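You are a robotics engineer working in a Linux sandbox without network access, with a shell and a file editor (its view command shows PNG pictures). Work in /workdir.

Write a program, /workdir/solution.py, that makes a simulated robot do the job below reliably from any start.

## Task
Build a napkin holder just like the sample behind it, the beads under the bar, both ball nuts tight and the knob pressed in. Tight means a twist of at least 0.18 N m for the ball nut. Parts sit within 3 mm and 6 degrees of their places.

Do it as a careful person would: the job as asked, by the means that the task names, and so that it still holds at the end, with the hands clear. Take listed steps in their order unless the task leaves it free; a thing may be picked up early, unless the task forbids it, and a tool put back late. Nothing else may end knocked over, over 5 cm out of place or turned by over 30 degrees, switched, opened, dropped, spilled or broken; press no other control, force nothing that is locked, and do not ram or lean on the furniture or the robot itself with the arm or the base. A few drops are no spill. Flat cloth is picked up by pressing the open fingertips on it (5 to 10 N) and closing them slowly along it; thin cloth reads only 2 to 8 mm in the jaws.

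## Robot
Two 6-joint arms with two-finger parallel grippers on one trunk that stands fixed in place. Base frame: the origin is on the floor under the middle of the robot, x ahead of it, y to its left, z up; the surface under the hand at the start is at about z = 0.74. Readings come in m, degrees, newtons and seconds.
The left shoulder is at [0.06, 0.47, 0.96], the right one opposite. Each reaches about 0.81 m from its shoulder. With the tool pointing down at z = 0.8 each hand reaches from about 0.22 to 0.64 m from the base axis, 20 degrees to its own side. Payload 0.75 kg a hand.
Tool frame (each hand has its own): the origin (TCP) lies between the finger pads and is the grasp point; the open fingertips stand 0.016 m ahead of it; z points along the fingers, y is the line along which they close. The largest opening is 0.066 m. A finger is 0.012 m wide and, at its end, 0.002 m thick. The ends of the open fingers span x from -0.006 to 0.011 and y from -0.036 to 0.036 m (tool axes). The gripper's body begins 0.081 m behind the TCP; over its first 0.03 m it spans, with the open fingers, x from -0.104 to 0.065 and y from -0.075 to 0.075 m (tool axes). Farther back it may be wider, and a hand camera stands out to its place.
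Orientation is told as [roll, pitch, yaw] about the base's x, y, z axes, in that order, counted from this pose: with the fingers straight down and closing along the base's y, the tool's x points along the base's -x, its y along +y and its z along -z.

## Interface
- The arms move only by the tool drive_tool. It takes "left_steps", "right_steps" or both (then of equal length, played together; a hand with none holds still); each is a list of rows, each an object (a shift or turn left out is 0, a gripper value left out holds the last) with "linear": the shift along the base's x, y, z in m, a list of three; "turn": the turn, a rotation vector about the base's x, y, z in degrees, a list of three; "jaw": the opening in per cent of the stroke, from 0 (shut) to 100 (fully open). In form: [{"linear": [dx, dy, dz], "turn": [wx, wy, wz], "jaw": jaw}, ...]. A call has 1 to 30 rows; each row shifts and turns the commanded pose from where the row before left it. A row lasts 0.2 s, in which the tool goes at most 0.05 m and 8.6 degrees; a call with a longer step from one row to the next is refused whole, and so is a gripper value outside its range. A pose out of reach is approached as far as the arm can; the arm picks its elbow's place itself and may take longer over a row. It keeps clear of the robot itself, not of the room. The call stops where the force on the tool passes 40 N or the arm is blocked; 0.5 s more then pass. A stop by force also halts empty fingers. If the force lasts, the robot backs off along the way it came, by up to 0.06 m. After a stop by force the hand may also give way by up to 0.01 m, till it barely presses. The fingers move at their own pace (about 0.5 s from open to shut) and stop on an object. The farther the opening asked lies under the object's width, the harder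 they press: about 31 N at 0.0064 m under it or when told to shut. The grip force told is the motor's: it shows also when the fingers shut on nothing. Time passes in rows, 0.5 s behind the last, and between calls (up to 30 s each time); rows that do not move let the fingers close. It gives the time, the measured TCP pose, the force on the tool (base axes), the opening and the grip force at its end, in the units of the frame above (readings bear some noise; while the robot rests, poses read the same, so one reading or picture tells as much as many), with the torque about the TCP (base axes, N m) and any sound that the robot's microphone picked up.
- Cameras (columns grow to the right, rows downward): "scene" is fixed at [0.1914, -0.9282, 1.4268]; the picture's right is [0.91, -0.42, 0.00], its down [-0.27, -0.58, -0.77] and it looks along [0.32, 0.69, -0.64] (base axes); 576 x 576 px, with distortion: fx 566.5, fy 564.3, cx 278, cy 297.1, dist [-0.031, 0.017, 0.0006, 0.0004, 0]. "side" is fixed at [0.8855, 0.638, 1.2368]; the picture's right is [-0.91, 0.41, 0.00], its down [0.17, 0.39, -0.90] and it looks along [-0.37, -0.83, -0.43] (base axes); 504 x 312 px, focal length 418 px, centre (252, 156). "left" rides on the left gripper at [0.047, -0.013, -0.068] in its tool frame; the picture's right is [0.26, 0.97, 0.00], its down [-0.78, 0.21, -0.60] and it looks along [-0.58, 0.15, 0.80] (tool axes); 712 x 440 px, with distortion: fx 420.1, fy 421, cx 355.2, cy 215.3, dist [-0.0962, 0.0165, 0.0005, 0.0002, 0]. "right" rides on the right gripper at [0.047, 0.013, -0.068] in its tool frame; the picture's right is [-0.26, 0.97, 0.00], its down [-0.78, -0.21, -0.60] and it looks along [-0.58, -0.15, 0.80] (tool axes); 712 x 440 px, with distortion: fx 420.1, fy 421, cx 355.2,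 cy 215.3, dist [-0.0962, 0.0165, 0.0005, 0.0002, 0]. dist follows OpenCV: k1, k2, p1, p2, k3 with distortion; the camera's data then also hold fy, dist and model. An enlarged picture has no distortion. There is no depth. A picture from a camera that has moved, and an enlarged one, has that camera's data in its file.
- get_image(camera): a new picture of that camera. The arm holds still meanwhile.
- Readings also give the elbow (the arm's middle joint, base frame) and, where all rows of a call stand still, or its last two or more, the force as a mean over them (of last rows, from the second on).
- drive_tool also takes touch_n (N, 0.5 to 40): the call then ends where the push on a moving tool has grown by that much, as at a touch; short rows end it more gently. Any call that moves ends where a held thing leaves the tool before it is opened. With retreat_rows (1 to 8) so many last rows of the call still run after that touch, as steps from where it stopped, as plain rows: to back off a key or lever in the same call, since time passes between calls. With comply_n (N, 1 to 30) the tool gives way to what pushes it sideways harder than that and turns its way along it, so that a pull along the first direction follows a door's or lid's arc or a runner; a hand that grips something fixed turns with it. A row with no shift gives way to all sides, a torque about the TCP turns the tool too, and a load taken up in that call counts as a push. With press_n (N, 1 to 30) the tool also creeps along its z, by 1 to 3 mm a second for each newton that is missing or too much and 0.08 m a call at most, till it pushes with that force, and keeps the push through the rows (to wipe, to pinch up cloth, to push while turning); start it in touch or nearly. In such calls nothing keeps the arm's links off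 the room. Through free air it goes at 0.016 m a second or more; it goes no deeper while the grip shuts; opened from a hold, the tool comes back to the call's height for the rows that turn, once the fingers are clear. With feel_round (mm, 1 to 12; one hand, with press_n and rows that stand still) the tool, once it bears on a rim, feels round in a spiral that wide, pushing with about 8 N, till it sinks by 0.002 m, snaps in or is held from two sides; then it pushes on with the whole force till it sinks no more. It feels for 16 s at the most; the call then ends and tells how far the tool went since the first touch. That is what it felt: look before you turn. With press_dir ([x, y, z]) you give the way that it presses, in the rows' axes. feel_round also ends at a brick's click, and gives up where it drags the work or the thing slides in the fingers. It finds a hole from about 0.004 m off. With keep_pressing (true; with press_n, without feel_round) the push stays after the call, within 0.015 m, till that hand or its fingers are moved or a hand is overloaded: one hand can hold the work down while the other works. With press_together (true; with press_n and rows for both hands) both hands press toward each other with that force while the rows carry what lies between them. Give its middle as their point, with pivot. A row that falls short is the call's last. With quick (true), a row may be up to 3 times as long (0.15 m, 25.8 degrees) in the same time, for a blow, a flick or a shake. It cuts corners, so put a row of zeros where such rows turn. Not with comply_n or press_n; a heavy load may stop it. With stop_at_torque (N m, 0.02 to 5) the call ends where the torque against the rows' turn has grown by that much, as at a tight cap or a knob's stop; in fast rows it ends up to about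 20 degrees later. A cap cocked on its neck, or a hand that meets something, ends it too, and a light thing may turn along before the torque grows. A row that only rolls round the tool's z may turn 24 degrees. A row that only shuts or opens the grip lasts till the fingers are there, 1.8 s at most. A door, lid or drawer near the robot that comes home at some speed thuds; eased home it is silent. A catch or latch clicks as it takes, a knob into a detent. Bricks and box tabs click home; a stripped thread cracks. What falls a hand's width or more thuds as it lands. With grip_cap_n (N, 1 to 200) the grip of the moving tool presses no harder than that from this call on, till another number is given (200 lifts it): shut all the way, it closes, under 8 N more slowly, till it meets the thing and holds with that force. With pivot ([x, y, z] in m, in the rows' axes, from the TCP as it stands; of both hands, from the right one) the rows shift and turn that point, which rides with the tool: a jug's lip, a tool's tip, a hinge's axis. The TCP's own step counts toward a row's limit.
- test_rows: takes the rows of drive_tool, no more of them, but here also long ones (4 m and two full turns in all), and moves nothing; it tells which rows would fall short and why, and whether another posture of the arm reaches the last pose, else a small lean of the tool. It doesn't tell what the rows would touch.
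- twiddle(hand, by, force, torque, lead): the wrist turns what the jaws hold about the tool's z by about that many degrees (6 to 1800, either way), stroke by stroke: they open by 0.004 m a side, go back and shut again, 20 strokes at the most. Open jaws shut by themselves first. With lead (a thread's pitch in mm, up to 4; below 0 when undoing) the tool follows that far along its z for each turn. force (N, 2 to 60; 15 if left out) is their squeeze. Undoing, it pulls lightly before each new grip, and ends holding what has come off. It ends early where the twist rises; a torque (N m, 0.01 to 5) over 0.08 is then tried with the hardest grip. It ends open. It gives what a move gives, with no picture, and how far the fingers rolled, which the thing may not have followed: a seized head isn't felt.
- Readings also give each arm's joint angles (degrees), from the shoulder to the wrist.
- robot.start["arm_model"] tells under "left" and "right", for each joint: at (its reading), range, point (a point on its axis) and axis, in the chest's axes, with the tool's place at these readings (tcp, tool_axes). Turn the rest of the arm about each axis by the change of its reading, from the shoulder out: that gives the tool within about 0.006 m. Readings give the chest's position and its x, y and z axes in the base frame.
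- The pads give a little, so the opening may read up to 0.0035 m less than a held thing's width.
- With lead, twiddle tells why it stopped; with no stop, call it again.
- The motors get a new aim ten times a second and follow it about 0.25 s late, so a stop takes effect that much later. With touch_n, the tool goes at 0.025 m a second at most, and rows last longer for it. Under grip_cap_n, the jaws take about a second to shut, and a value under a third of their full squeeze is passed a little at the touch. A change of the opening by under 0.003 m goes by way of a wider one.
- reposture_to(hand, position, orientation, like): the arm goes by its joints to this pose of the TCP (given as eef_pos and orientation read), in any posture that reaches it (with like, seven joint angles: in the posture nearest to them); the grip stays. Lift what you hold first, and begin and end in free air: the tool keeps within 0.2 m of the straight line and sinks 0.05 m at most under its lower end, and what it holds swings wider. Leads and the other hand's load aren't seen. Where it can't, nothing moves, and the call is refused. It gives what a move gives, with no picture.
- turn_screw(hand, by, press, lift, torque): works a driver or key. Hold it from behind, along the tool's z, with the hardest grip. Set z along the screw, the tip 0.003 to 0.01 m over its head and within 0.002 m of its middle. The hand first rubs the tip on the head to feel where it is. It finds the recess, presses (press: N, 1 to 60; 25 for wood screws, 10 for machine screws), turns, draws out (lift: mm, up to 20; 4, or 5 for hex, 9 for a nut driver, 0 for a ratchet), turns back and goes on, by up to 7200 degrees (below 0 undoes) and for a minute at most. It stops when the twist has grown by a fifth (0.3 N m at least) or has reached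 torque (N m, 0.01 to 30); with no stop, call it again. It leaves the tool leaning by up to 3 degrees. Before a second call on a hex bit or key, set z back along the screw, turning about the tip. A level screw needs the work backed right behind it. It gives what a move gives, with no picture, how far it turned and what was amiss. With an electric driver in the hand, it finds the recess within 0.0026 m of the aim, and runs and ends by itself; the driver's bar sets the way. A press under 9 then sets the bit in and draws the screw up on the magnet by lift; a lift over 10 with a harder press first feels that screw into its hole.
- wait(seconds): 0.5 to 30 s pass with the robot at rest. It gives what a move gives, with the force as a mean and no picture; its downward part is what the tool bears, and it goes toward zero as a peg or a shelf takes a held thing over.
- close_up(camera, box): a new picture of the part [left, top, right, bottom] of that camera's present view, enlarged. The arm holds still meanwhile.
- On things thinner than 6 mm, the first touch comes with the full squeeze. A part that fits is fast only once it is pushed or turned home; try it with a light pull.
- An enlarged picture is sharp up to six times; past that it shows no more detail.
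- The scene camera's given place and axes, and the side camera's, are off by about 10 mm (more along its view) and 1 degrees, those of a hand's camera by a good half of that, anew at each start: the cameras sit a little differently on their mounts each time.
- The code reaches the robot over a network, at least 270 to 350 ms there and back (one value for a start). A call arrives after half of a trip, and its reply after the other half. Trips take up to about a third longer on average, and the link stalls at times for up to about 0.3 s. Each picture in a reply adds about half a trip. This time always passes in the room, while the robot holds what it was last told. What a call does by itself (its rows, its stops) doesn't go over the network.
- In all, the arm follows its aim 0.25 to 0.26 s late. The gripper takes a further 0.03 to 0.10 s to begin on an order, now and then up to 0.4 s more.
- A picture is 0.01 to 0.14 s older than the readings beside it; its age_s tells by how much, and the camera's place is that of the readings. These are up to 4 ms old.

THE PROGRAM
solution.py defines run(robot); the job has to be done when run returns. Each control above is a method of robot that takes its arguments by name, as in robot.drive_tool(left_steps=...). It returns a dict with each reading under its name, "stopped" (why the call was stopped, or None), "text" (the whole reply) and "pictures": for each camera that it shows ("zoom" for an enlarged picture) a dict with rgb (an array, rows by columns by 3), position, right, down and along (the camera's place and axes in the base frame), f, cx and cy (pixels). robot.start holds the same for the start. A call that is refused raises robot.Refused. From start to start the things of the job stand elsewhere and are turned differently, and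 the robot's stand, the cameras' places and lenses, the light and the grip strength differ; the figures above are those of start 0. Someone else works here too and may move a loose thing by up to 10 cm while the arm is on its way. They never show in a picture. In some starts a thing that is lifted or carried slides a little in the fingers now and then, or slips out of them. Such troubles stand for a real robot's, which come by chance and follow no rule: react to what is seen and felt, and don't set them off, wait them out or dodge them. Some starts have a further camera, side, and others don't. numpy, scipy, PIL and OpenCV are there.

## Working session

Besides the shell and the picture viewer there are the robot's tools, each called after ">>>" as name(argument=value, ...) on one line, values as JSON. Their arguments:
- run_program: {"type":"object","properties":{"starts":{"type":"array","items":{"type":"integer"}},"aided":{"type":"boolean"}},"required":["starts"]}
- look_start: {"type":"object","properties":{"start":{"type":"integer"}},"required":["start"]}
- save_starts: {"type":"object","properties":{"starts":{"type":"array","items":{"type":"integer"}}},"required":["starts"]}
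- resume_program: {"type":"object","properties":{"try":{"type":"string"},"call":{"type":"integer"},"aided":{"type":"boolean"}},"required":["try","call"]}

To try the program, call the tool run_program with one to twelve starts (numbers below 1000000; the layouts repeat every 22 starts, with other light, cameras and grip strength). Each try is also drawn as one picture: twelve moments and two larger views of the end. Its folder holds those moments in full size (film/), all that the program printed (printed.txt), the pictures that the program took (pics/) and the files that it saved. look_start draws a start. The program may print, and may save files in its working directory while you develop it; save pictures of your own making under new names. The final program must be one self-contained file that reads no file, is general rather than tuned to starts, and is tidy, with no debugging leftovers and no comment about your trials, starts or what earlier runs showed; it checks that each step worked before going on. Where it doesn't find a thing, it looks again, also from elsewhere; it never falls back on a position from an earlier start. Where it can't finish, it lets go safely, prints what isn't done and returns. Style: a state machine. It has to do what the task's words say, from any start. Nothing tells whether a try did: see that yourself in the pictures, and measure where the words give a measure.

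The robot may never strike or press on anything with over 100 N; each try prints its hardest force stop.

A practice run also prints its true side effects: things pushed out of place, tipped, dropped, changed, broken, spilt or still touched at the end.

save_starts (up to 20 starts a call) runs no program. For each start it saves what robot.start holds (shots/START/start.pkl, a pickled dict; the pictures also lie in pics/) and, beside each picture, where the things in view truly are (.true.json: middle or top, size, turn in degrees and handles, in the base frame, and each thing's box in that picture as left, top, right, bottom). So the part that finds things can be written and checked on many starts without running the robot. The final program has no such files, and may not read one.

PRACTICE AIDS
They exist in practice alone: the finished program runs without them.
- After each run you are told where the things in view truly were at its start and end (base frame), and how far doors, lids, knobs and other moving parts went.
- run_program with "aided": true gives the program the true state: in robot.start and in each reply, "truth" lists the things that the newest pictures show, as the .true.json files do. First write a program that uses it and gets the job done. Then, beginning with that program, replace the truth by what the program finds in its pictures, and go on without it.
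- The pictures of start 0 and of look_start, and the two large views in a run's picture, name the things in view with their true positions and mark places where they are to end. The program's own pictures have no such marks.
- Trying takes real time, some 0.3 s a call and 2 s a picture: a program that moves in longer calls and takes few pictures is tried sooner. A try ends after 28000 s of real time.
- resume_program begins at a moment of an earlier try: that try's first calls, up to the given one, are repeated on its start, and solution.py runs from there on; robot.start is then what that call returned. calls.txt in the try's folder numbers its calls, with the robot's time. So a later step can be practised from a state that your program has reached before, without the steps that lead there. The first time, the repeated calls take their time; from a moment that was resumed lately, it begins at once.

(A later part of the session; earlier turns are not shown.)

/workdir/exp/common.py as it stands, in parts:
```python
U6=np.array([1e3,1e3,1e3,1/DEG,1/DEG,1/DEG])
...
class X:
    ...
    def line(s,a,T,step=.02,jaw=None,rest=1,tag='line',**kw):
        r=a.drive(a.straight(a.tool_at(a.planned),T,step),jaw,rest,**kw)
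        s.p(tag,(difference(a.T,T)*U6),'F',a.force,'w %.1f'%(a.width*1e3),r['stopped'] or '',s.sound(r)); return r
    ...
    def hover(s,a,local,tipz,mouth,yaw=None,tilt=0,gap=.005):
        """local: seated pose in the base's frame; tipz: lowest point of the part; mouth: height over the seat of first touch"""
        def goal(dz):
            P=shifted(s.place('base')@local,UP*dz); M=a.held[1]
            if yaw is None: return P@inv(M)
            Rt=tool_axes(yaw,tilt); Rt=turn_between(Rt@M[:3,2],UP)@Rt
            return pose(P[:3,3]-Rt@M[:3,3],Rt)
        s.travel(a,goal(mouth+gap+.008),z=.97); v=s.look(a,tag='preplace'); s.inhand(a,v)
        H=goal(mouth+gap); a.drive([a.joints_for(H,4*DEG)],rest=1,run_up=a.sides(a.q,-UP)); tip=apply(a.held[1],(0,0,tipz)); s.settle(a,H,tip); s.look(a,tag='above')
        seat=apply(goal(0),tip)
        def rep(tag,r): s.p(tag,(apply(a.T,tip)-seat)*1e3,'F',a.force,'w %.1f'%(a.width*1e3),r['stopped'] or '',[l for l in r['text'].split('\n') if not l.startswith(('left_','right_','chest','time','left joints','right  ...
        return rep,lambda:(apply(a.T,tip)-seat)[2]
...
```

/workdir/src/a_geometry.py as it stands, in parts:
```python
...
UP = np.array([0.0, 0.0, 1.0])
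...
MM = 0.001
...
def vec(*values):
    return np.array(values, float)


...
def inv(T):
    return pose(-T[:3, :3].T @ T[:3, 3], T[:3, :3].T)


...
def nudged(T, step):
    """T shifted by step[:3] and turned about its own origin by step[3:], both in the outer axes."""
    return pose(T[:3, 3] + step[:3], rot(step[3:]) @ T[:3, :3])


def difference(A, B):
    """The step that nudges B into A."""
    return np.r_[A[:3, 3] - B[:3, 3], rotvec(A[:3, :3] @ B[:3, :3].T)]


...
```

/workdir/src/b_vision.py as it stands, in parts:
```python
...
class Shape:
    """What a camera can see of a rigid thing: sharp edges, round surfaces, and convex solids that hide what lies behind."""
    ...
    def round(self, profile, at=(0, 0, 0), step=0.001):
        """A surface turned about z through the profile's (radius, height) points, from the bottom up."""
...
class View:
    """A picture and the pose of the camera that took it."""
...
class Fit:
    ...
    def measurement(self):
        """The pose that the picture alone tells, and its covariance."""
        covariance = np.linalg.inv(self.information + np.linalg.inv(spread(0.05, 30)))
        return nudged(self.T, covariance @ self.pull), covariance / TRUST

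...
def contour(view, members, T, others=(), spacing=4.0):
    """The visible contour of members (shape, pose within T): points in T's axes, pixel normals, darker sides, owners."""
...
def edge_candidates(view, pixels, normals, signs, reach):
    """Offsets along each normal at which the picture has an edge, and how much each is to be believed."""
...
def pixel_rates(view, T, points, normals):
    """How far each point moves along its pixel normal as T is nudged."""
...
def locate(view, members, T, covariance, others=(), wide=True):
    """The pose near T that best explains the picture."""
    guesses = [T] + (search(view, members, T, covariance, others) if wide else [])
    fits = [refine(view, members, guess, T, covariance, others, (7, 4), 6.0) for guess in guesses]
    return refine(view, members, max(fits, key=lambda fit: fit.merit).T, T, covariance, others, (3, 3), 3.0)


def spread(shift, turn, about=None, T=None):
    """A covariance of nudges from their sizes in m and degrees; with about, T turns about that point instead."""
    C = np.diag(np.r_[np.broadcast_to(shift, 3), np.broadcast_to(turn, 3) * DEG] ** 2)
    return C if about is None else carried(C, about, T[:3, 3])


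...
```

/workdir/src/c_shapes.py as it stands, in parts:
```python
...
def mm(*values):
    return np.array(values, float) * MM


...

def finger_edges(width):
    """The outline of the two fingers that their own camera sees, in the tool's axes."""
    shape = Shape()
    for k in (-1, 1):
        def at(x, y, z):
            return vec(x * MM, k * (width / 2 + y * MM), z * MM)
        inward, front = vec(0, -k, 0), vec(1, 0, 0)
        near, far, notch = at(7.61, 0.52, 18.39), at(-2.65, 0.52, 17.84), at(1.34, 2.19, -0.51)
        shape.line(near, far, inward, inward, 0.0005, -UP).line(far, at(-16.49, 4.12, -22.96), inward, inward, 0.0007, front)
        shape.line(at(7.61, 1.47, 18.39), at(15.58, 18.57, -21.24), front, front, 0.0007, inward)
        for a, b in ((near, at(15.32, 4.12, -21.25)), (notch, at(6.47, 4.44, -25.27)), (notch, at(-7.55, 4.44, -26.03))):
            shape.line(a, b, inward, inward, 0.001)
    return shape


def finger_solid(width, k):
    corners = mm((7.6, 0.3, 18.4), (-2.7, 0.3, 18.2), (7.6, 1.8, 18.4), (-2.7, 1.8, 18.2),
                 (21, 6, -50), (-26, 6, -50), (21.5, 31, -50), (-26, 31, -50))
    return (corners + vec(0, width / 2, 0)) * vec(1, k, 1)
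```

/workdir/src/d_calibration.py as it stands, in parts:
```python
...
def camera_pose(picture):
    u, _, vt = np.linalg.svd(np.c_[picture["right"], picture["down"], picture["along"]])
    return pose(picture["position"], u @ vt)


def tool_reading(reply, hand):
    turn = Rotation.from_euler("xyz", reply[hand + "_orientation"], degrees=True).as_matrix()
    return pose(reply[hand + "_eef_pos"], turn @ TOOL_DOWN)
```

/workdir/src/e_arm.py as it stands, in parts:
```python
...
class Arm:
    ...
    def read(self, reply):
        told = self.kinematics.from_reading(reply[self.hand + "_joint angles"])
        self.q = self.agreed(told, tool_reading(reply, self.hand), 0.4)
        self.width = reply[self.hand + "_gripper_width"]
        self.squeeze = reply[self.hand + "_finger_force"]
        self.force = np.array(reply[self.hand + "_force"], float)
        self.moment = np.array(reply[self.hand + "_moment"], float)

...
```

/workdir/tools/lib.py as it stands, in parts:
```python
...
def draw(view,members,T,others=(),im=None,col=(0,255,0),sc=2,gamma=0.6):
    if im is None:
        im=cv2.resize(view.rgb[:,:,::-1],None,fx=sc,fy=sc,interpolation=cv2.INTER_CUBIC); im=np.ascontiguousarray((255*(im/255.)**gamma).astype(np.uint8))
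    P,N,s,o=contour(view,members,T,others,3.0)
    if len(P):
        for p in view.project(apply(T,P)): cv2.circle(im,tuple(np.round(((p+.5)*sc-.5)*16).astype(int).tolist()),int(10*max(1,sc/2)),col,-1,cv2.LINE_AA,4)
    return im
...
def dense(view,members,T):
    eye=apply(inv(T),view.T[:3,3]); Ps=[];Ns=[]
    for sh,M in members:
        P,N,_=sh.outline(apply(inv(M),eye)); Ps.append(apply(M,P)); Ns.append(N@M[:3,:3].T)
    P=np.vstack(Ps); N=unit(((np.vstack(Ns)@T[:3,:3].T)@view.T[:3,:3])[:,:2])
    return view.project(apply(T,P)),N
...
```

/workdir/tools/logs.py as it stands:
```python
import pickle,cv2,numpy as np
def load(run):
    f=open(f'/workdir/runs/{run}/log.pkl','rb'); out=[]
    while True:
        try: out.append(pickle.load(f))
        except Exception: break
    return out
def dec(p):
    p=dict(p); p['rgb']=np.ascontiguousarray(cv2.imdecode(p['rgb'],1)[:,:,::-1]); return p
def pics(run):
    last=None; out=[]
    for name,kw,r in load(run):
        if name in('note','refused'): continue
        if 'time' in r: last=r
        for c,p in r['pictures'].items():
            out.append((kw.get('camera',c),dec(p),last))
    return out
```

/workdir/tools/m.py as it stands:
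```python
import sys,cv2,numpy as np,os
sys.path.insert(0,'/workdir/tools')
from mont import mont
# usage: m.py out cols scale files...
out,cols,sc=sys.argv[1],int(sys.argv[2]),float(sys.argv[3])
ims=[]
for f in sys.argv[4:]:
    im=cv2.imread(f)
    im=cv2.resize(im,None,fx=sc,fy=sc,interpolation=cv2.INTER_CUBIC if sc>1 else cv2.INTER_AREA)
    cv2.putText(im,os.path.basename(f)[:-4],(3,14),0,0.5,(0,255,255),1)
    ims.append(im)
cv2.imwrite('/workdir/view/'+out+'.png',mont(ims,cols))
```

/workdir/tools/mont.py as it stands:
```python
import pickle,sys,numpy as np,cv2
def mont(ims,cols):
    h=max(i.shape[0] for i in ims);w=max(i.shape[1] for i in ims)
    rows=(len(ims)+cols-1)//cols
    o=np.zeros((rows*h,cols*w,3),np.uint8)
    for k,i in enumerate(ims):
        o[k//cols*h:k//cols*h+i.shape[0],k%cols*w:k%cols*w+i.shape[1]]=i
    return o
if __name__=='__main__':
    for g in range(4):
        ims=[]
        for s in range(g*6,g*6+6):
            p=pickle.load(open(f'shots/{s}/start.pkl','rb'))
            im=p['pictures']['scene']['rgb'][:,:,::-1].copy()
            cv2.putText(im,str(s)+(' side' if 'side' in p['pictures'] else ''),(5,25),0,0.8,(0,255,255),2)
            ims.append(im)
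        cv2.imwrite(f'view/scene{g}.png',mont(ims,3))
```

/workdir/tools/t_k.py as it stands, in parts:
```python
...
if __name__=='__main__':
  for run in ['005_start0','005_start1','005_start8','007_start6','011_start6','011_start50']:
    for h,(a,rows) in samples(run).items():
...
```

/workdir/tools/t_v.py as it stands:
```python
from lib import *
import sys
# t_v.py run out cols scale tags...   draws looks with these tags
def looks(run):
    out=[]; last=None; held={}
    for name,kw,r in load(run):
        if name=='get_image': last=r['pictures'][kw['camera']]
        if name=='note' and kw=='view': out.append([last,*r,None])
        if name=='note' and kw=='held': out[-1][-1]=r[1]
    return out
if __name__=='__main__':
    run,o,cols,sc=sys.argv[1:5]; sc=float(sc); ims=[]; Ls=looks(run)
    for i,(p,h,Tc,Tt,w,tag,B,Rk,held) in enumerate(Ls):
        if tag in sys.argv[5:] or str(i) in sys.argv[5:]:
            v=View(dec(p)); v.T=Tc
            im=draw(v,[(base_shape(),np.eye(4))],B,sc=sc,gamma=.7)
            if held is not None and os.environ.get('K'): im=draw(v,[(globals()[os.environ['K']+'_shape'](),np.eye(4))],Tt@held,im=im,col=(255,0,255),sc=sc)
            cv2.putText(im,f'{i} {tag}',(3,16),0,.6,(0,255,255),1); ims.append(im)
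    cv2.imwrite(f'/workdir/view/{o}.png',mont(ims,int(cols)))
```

View /workdir/view/a.png

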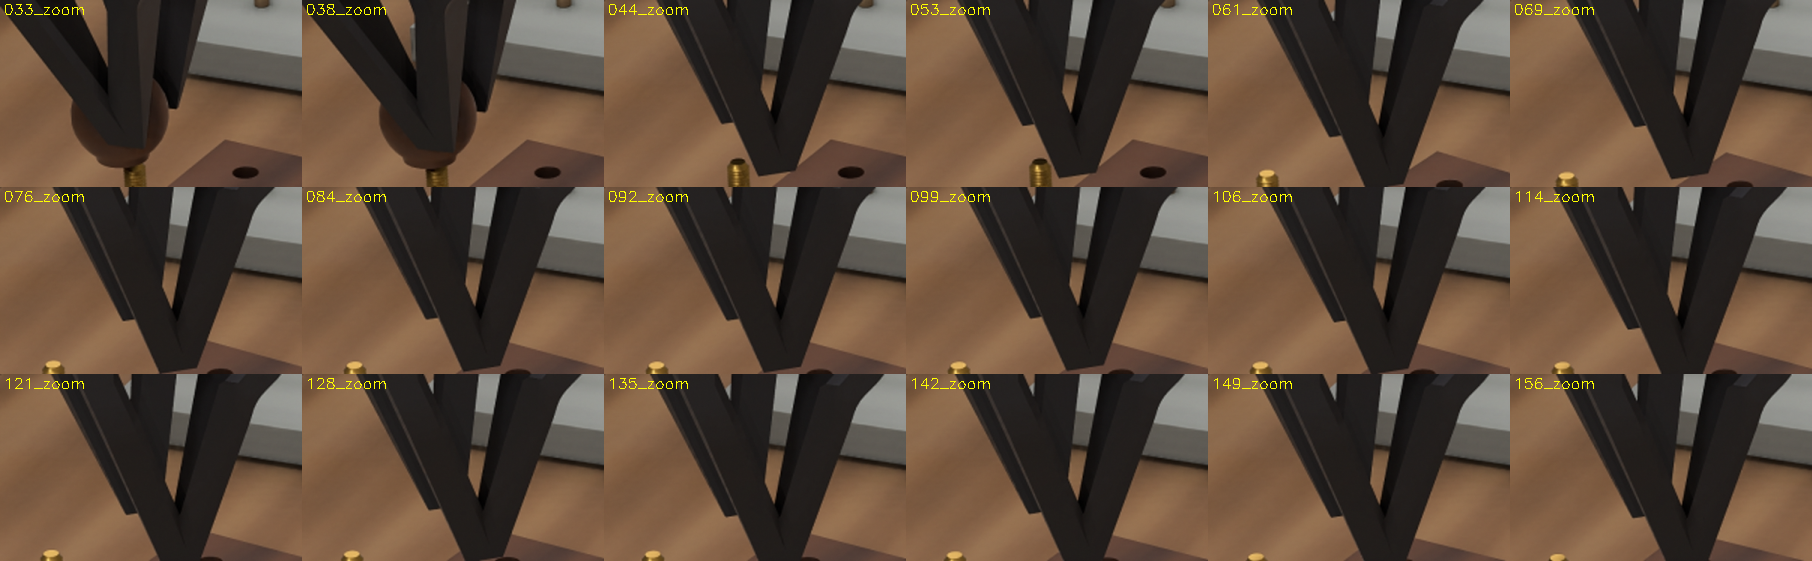

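```bash
cd /workdir; ls runs/012_start50/pics/*_zoom.png | wc -l; python3 tools/m.py a 4 0.7 runs/012_start50/pics/*_zoom.png; grep -E "find|inhand|^at|grip w" runs/012_start50/out.txt | cut -c1-110
```

```text
15
find nut 1.0 64 [-0.08 -1.12  0.52 -0.   -0.    0.07]
at [ 0.39 -0.29  1.28 -0.09  0.26 -0.45]
grip w 22.3 f 21.3 F [1.9 0.7 6.9]  
inhand 1.0 43 [ 1.14  0.71  0.07 -0.05  0.17 -0.  ]
grip w 40.0 f 0.2 F [ 1.3 -0.2  2.4]  
find knob 0.7 29 [ 0.87 -0.1   0.23 -0.1  -0.06  0.04]
at [-0.96  0.53 -0.92  0.52  0.11 -0.43]
grip w 19.7 f 21.2 F [-0.4 -0.6  2.6]  
inhand 0.66 18 [-2.04  0.8  -1.97  0.8  -7.96  0.2 ]
grip w 40.0 f 0.0 F [-0.4 -0.6  0.5]  
find collar 0.91 71 [-0.83 -0.31 -0.02  0.03 -0.01 -0.01]
at [ 0.83  1.64  1.75 -0.18  0.21 -0.49]
grip w 14.5 f 20.6 F [-0.7 -0.7  0.6]  
inhand 0.84 52 [-0.8   0.78  1.49 -0.63  4.02  0.1 ]
grip w 40.6 f 0.0 F [1.  2.2 1.9]  
find bead 0.93 103 [-0.79 -0.75  1.   -0.11 -0.14  0.13]
at [ 0.08  1.    1.    0.08 -0.15  0.23]
grip w 17.7 f 21.2 F [ 0.1 -2.3  2. ]  
inhand 0.87 81 [ 1.88  0.81 -1.26  0.51  2.46 -0.01]
grip w 40.5 f 0.1 F [-0.5  0.5  2.2]  
find spindle 0.76 65 [-0.39  0.37 -0.26 -0.1  -0.12 -0.05]
at [ 0.83  0.46  0.92  0.38 -0.04 -0.16]
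grip w 6.7 f 21.3 F [ 0.9 -1.2  5.9]  
inhand 0.85 54 [ 0.75  0.52 -1.49 -0.12  0.95 -0.01]
```

View /workdir/view/a.png

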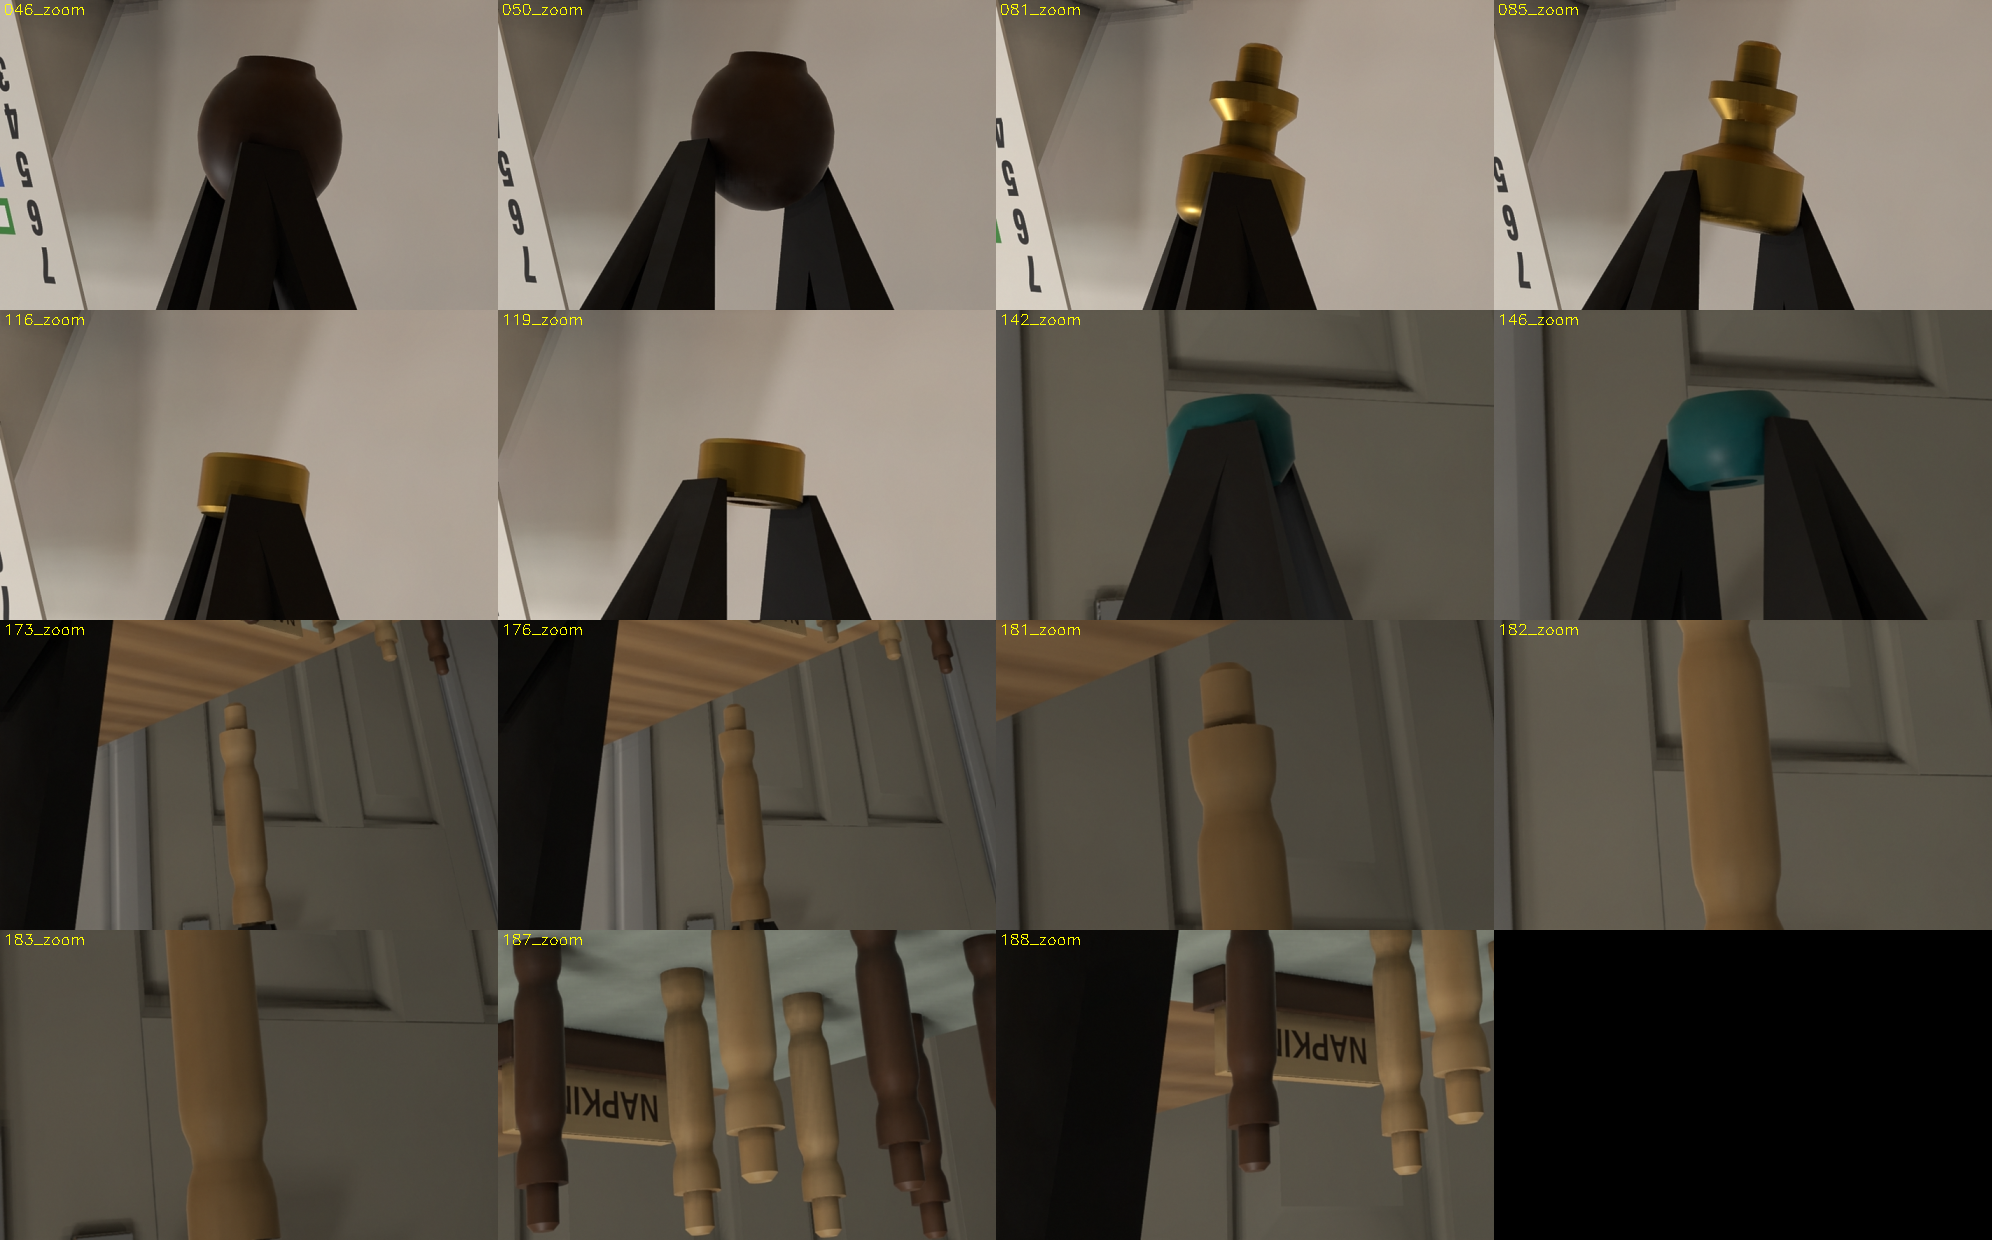

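```bash
cd /workdir/tools; cat t_fing.py t_ekf.py
```

```text
from lib import *
F=dict(zt=.016,xc=.003,hw=.005,sa=.010,sb=.009,y0=0.0,ys=0.0,xa=.0035,za=-.005,ca=.006,cb=.006,th=.001,ox=.010,oy=.014)
def fingers(g,w):
    s=Shape(); L=.04
    for k in (-1,1):
        def p(x,z,dy=0): return vec(x,k*(w/2+g['y0']+g['ys']*(g['zt']-z)/L+dy),z)
        inn=vec(0,-k,0); X=vec(1,0,0)
        a,b=p(g['xc']+g['hw'],g['zt']),p(g['xc']-g['hw'],g['zt'])
        a2,b2=p(g['xc']+g['hw']+g['sa'],g['zt']-L),p(g['xc']-g['hw']-g['sb'],g['zt']-L)
        o,o2=p(g['xc']+g['hw'],g['zt'],g['th']),p(g['xc']+g['hw']+g['ox'],g['zt']-L,g['th']+g['oy'])
        s.line(a,b,inn,inn,.0005,darker=-UP).line(b,b2,inn,inn,.0007,darker=X).line(o,o2,X,X,.0007,darker=inn)
        s.line(a,a2,inn,inn,.001)
        c=p(g['xa'],g['za'])
        s.line(c,p(g['xa']+g['ca'],g['za']-.025),inn,inn,.001).line(c,p(g['xa']-g['cb'],g['za']-.025),inn,inn,.001)
    return s
if __name__=='__main__':
    data=[];nom=[]
    def add(p,r,h):
        v=View(p); v.T=inv(reading(r,h))@v.T; w=r[h+'_gripper_width']
        f=locate(v,[(fingers(F,w),np.eye(4))],np.eye(4),spread(.007,.6,v.T[:3,3],np.eye(4)))
        if f.support>0.4: data.append([v,f.T,spread(.02,2,v.T[:3,3],np.eye(4)),(),round(w,4)])
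        return f
    for s in range(24):
        st=pickle.load(open(f'/workdir/shots/{s}/start.pkl','rb'))
        for h in('left','right'): print('%.2f'%add(st['pictures'][h],st,h).support,end=' ')
    n0=len(data)
    for run in ['005_start0','005_start1','005_start6','005_start8']:
        for c,p,r in pics(run)[26:30]: print('%.2f'%add(p,r,'right').support,end=' ')
    print()
    keys=[k for k in F if k not in('zt','xc')]
    F2=fit_params(lambda g,w:[(fingers(g,w),np.eye(4))],F,keys,data,iters=4,reach=9)
    F2=fit_params(lambda g,w:[(fingers(g,w),np.eye(4))],F2,keys,data,iters=8,reach=4)
    E=np.array([difference(inv(d[1])@d[0].T,d[0].T)*U6 for d in data])
    print('mean',E[:n0].mean(0),'sd',E[:n0].std(0)); print(E[n0:].round(1))
    cv2.imwrite('/workdir/view/a.png',mont([draw(d[0],[(fingers(F2,d[4]),np.eye(4))],d[1],sc=1,gamma=.45) for d in data[:4]+data[n0:n0+4]],2))
    print(F2)
from lib import *
from t_sp import tray_truth
for s in (0,1,6,8):
  P=pics(f'005_start{s}'); st=load(f'005_start{s}')[0][2]
  for h,sl in (('right',slice(4,26)),('left',slice(31,47))):
    K=Kinematics(st['arm_model'][h],st['chest position']); p0=[p for c,p,r in P[:4] if c==h][0]
    mount0=inv(reading(st,h))@camera_pose(p0)
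    if h=='right':
        tr=[t for t in st['truth'] if t['name']=='holder base'][0]; L0=vec(*tr['centre'][:2],tr['yaw']*DEG); z=BASE_Z; mem=[(base_shape(),np.eye(4))]
    else:
        T=tray_truth(s); L0=vec(*T[:2,3],yaw_of(T)); z=TRAY_Z; sp=spindle_shape(); mem=[(tray_shape(),np.eye(4))]+[(sp,pose((x,y,.030))) for x,y in RACK]
    def fresh():
        B=Belief(); B.reset('j',np.zeros(6),vec(1.2,1.2,1.2,2.5,2.5,2.5)*DEG); B.reset('s',np.zeros(6),np.r_[.008,.008,.008,vec(.5,.5,.01)*DEG]); B.reset('m',np.zeros(6),np.r_[.005,.005,.007,vec(.5,.5,.5)*DEG]); B.reset('L',L0,vec(.001,.001,.5*DEG)); return B
    B=fresh(); rec=[]; sur=[]
    for c,p,r in P[sl]:
        qs=[K.from_reading(r[h+'_joint angles']),K.inverse(reading(r,h)),K.inverse(camera_pose(p)@inv(mount0))]
        q=np.mean(qs,0)
        def cam(j,s_,m,q=q): return nudged(pose(K.shoulder),s_)@pose(-K.shoulder)@K.forward(q+j)@nudged(mount0,m)
        v=View(p); v.blind=darkmask(v); v.T=cam(B['j'],B['s'],B['m'])
        def fn(j,s_,m,L,cam=cam,V=v.T): return V@inv(cam(j,s_,m))@level_pose(L,z)
        T,C=B.predict(fn,'jsmL'); floor=spread(.00025,.04,v.T[:3,3],T)
        f=locate(v,mem,T,C*2+floor*4,wide=len(rec)<4); M,R=f.measurement()
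        rec.append((fn,M,R+floor)); sur.append(B.update(fn,'jsmL',M,R+floor))
    B2=fresh(); sur2=[B2.update(fn,'jsmL',M,R,at=B.mean) for fn,M,R in rec]
    v=View(p0); v.T=mount0; f=locate(v,[(finger_edges(st[h+'_gripper_width']),np.eye(4))],np.eye(4),spread(.007,.6,v.T[:3,3],np.eye(4)))
    mf=inv(f.T)@mount0; mk=nudged(mount0,B2['m'])
    print(s,h,'sur',np.round(sur).astype(int),np.round(np.mean(sur2),1)); print('   finger frame in kin frame',(difference(mk@inv(mf),np.eye(4))*U6).round(2),'sd',(np.sqrt(np.diag(B2.covariance))[B2.slots['m']]*U6).round(2),'stand',(B2['s']*U6).round(1), 'j',(B2['j']/DEG).round(1))
```

```bash
cd /workdir/tools; cat > t_fing2.py <<'E'
from t_v import *
from t_fing import fingers
I4=np.eye(4)
F=dict(zt=.016,zf=.0155,xn=.0087,xf=-.0013,y0=.0,xa=.0163,xb=-.0148,ys=.004,th=.001,ox=.0165,oy=.018)
def fingers(g,w):
    s=Shape()
    for k in(-1,1):
        def p(x,y,z): return vec(x,k*(w/2+y),z)
        inn=vec(0,-k,0); X=vec(1,0,0)
        a,b=p(g['xn'],g['y0'],g['zt']),p(g['xf'],g['y0'],g['zf'])
        s.line(a,b,inn,inn,.0005,-UP).line(b,p(g['xb'],g['ys'],-.024),inn,inn,.0007,X)
        s.line(p(g['xn'],g['y0']+g['th'],g['zt']),p(g['ox'],g['oy'],-.024),X,X,.0007,inn)
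        s.line(a,p(g['xa'],g['ys'],-.024),inn,inn,.001)
    return s
groups=[]
for run in ['011_start6','011_start28','011_start50','012_start6','012_start28','012_start50','012_start13','006_start6']:
    try: Ls=looks(run)
    except Exception as e: print(run,e); continue
    st=load(run)[0][2]
    for h in('left','right'):
        V=[];seen={}
        told=inv(tool_reading(st,h))@camera_pose(st['pictures'][h])
        for p,hh,Tc,Tt,w,tag,B,Rk,held in Ls:
            if hh!=h or tag in('lifted','preplace','above','down','gripped','tw'): continue
            key=round(w*200)
            if seen.get(key,0)>=3: continue
            seen[key]=seen.get(key,0)+1; v=View(dec(p)); v.T=told; V.append((v,w)); last=inv(Tt)@Tc
        if len(seen)>=2: groups.append([V,told@inv(last),run,h])
print([(g[2],g[3],sorted({round(w*1e3) for v,w in g[0]})) for g in groups])
keys=[k for k in F if k not in('zt','xn')]; eps=5e-5
for g in groups:
    v,w=max(g[0],key=lambda a:a[1]); g[1]=locate(v,[(fingers(F,w),I4)],g[1],spread(.003,.2,v.T[:3,3],I4)).T
for it,reach in enumerate((8,8,5,5,3,3,3,3)):
    n=len(keys)+6*len(groups); A=np.eye(n)*1e-6; b=np.zeros(n); A[:len(keys),:len(keys)]+=np.eye(len(keys))/.003**2; rs=[]
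    for gi,(V,T,run,h) in enumerate(groups):
        sl=np.r_[np.arange(len(keys)),len(keys)+6*gi+np.arange(6)]
        P0=np.linalg.inv(spread(.006,.5,V[0][0].T[:3,3],I4)); A[np.ix_(sl[-6:],sl[-6:])]+=P0*10; b[sl[-6:]]-=10*P0@difference(T,I4)
        for v,w in V:
            mem=[(fingers(F,w),I4)]; P,N,S,_=contour(v,mem,T,(),3.0)
            px,J=pixel_rates(v,T,P,N); off,bel=edge_candidates(v,px,N,S,reach)
            like=bel*np.exp(-.5*(off/(reach*.5))**2); tot=like.sum(1); wt=tot/(tot+.15); r=(like*off).sum(1)/(tot+1e-9); Jg=[]
            for k in keys:
                q,nn=dense(v,[(fingers({**F,k:F[k]+eps},w),I4)],T); i=cKDTree(np.c_[q,nn*6]).query(np.c_[px,N*6])[1]
                dd=((q[i]-px)*nn[i]).sum(1); dd[np.abs(dd)>1.5]=0; Jg.append(dd/eps)
            JJ=np.c_[np.array(Jg).T,J]; A[np.ix_(sl,sl)]+=(JJ*wt[:,None]).T@JJ; b[sl]+=JJ.T@(wt*r); rs.append((w,wt.mean(),np.sqrt((wt*r*r).sum()/wt.sum())))
    x=np.linalg.solve(A,b)
    for k,d in zip(keys,x): F[k]+=d
    for gi,g in enumerate(groups): g[1]=nudged(g[1],x[len(keys)+6*gi:][:6])
    print(np.mean(rs,0)[1:],' '.join('%s=%.2f'%(k,F[k]*1e3) for k in F))
rs=np.array(rs)
for lo,hi in((0,10),(10,32),(32,50),(50,70)): m=(rs[:,0]*1e3>=lo)&(rs[:,0]*1e3<hi); print(lo,m.sum(),rs[m].mean(0)[1:])
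for V,T,run,h in groups:
    told=V[0][0].T; last=[inv(l[3])@l[2] for l in looks(run) if l[1]==h][-1]
    print(run,h,'new-old mount',(difference(inv(T)@told,last)*U6).round(2),'new-told',(difference(inv(T)@told,told)*U6).round(1))
V,T=groups[0][:2]; V=sorted(V,key=lambda a:a[1])
cv2.imwrite('/workdir/view/a.png',mont([draw(v,[(fingers(F,w),I4)],T,sc=2,gamma=.45)[150:,100:1350] for v,w in (V[0],V[len(V)//2])],1))
E
python3 t_fing2.py
```

```text
[('011_start6', 'left', [0, 6, 7, 25, 26, 28, 66]), ('011_start6', 'right', [40, 66]), ('011_start28', 'right', [45, 49, 66]), ('011_start50', 'left', [26, 30, 36, 66]), ('011_start50', 'right', [39, 40, 44, 66]), ('012_start28', 'right', [45, 66]), ('012_start50', 'left', [28, 36, 40, 66]), ('012_start50', 'right', [36, 40, 41, 45, 66]), ('012_start13', 'right', [5, 6, 30, 66]), ('006_start6', 'left', [11, 12, 25, 26, 30, 66])]
[0.811 1.19 ] zt=16.00 zf=15.90 xn=8.70 xf=-1.60 y0=0.28 xa=16.50 xb=-14.93 ys=3.94 th=0.66 ox=16.93 oy=18.38
[0.816 0.957] zt=16.00 zf=15.91 xn=8.70 xf=-1.69 y0=0.38 xa=16.57 xb=-14.70 ys=3.85 th=0.56 ox=16.99 oy=18.23
[0.796 0.726] zt=16.00 zf=16.00 xn=8.70 xf=-1.47 y0=0.19 xa=16.70 xb=-14.74 ys=3.76 th=1.12 ox=17.05 oy=18.32
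[0.799 0.668] zt=16.00 zf=16.05 xn=8.70 xf=-1.43 y0=0.14 xa=16.71 xb=-14.82 ys=3.76 th=1.25 ox=17.02 oy=18.41
[0.78  0.553] zt=16.00 zf=15.99 xn=8.70 xf=-1.32 y0=0.08 xa=16.69 xb=-15.10 ys=3.86 th=1.48 ox=16.95 oy=18.67
[0.781 0.53 ] zt=16.00 zf=15.96 xn=8.70 xf=-1.29 y0=0.07 xa=16.67 xb=-15.17 ys=3.88 th=1.52 ox=16.90 oy=18.78
[0.78  0.524] zt=16.00 zf=15.96 xn=8.70 xf=-1.29 y0=0.07 xa=16.67 xb=-15.20 ys=3.89 th=1.53 ox=16.87 oy=18.86
[0.78  0.521] zt=16.00 zf=15.96 xn=8.70 xf=-1.29 y0=0.07 xa=16.66 xb=-15.21 ys=3.90 th=1.53 ox=16.85 oy=18.91
0 8 [0.589 1.217]
10 19 [0.79  0.477]
32 16 [0.796 0.464]
50 29 [0.818 0.389]
011_start6 left new-old mount [ 1.28  0.47 -0.77  0.17 -0.07  0.12] new-told [ 2.5  1.9 -5.4  0.2  0.2  0.1]
011_start6 right new-old mount [ 0.73 -0.47 -0.96 -0.23 -0.08 -0.06] new-told [ 3.3 -0.6  3.6 -0.6  0.4 -0. ]
011_start28 right new-old mount [ 0.38 -0.68 -1.01 -0.39 -0.08  0.02] new-told [ 0.6  1.8 -1.4 -0.4 -0.2  0.5]
011_start50 left new-old mount [ 0.61  0.46 -0.99  0.09 -0.14  0.1 ] new-told [ 2.9  0.1 -7.  -0.   0.4  0.2]
011_start50 right new-old mount [ 0.   -0.42 -1.28 -0.28  0.08 -0.12] new-told [ 3.4 -1.1  4.8 -0.2  0.4 -0. ]
012_start28 right new-old mount [ 0.47 -0.33 -0.93 -0.27 -0.07  0.06] new-told [ 0.6  1.9 -1.4 -0.4 -0.2  0.5]
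012_start50 left new-old mount [ 0.69  0.31 -0.8   0.02 -0.21  0.04] new-told [ 2.9 -0.1 -7.  -0.   0.4  0.2]
012_start50 right new-old mount [ 0.78 -0.5  -1.04 -0.29 -0.03 -0.14] new-told [ 3.4 -1.2  4.7 -0.2  0.4 -0. ]
012_start13 right new-old mount [ 0.49 -0.73 -1.32 -0.38  0.19 -0.03] new-told [ 3.4  3.8 -5.4  0.   0.   0.3]
006_start6 left new-old mount [ 0.99  0.55 -0.37  0.21 -0.06  0.08] new-told [ 2.6  1.8 -5.7  0.1  0.1  0. ]
```

```bash
cd /workdir; python3 - <<'E'
s=open('src/c_shapes.py').read()
a=s.index('def finger_edges')
s=s[:a]+'''def finger_edges(width):
    """The outline of the two fingers that their own camera sees, in the tool's axes."""
    shape = Shape()
    for k in (-1, 1):
        def at(x, y, z):
            return vec(x * MM, k * (width / 2 + y * MM), z * MM)
        inward, front = vec(0, -k, 0), vec(1, 0, 0)
        near, far = at(8.7, 0.07, 16), at(-1.3, 0.07, 16)
        shape.line(near, far, inward, inward, 0.0005, -UP).line(far, at(-15.2, 3.9, -24), inward, inward, 0.0007, front)
        shape.line(at(8.7, 1.6, 16), at(16.85, 18.9, -24), front, front, 0.0007, inward)
        shape.line(near, at(16.66, 3.9, -24), inward, inward, 0.001)
    return shape


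def finger_solid(width, k):
    corners = mm((8.7, 0, 16), (-1.3, 0, 16), (8.7, 1.6, 16), (-1.3, 1.6, 16),
                 (22, 6.3, -50), (-24, 6.3, -50), (22, 30.2, -50), (-24, 30.2, -50))
    return (corners + vec(0, width / 2, 0)) * vec(1, k, 1)
'''
open('src/c_shapes.py','w').write(s)
E
cd tools; python3 t_ekf.py | grep finger | cut -c1-130; cat > t_f3.py <<'E'
from lib import *
E=[]
for s in range(24):
    st=pickle.load(open(f'/workdir/shots/{s}/start.pkl','rb'))
    for h in('left','right'):
        v=View(st['pictures'][h]); v.T=inv(tool_reading(st,h))@v.T
        f=locate(v,[(finger_edges(st[h+'_gripper_width']),np.eye(4))],np.eye(4),spread(.007,.6,v.T[:3,3],np.eye(4)))
        E.append(np.r_[difference(inv(f.T)@v.T,v.T)*U6,f.support,np.sqrt(np.diag(f.measurement()[1]))*U6])
E=np.array(E); print(E[::2].mean(0),E[1::2].mean(0),E.std(0),np.sort(E[:,6]),sep='\n')
E
python3 t_f3.py
```

```text
   finger frame in kin frame [-0.82 -0.09  0.78  0.03  0.16  0.01] sd [0.28 0.49 0.66 0.05 0.06 0.49] stand [-10.5  -1.5  -0.1   0
   finger frame in kin frame [-0.62  0.8   0.78 -0.12  0.1  -0.25] sd [0.26 0.5  0.71 0.05 0.05 0.49] stand [ 5.7  0.9 -0.3 -0.3  
   finger frame in kin frame [-0.46  0.11 -0.45  0.3   0.04 -0.25] sd [0.33 0.56 0.55 0.05 0.06 0.49] stand [ 6.5  1.8 -2.4  0.1 -
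   finger frame in kin frame [-0.84  0.06  0.15 -0.09  0.09  0.08] sd [0.24 0.53 0.59 0.04 0.05 0.49] stand [ 1.9  2.6  0.1 -0.2 -
   finger frame in kin frame [-0.57 -0.2   0.13  0.24  0.1   0.02] sd [0.3  0.55 0.67 0.06 0.06 0.49] stand [ 0.4  0.1 -1.  -0.1  
   finger frame in kin frame [-0.79  0.16  0.73 -0.13  0.08  0.01] sd [0.25 0.53 0.6  0.04 0.05 0.49] stand [ 5.8  3.3 -0.1 -0.2  
   finger frame in kin frame [-0.47 -0.32  0.58  0.2   0.06  0.17] sd [0.34 0.64 0.92 0.06 0.06 0.49] stand [-1.3 -1.3 -0.6 -0.  -
   finger frame in kin frame [-0.49  0.08  0.89 -0.21  0.07  0.12] sd [0.29 0.56 0.68 0.05 0.06 0.49] stand [-0.6  1.2  1.4 -0.3 -
[ 1.552 -0.592 -1.608  0.102 -0.117  0.104  0.934  0.094  0.097  0.245  0.278  0.218  0.2  ]
[ 0.612 -0.175 -0.009 -0.146 -0.184  0.001  0.941  0.089  0.095  0.232  0.269  0.213  0.193]
[4.609 3.465 6.528 0.429 0.349 0.321 0.035 0.017 0.007 0.038 0.024 0.019 0.026]
[0.857 0.87  0.88  0.883 0.89  0.891 0.892 0.892 0.893 0.9   0.905 0.907 0.909 0.92  0.921 0.923 0.923 0.925 0.927 0.929 0.936 0.938 0.938 0.943 0.943 0.944 0.944 0.946
 0.95  0.95  0.95  0.955 0.958 0.965 0.972 0.972 0.973 0.974 0.974 0.975 0.976 0.977 0.98  0.981 0.981 0.983 0.983 0.99 ]
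```

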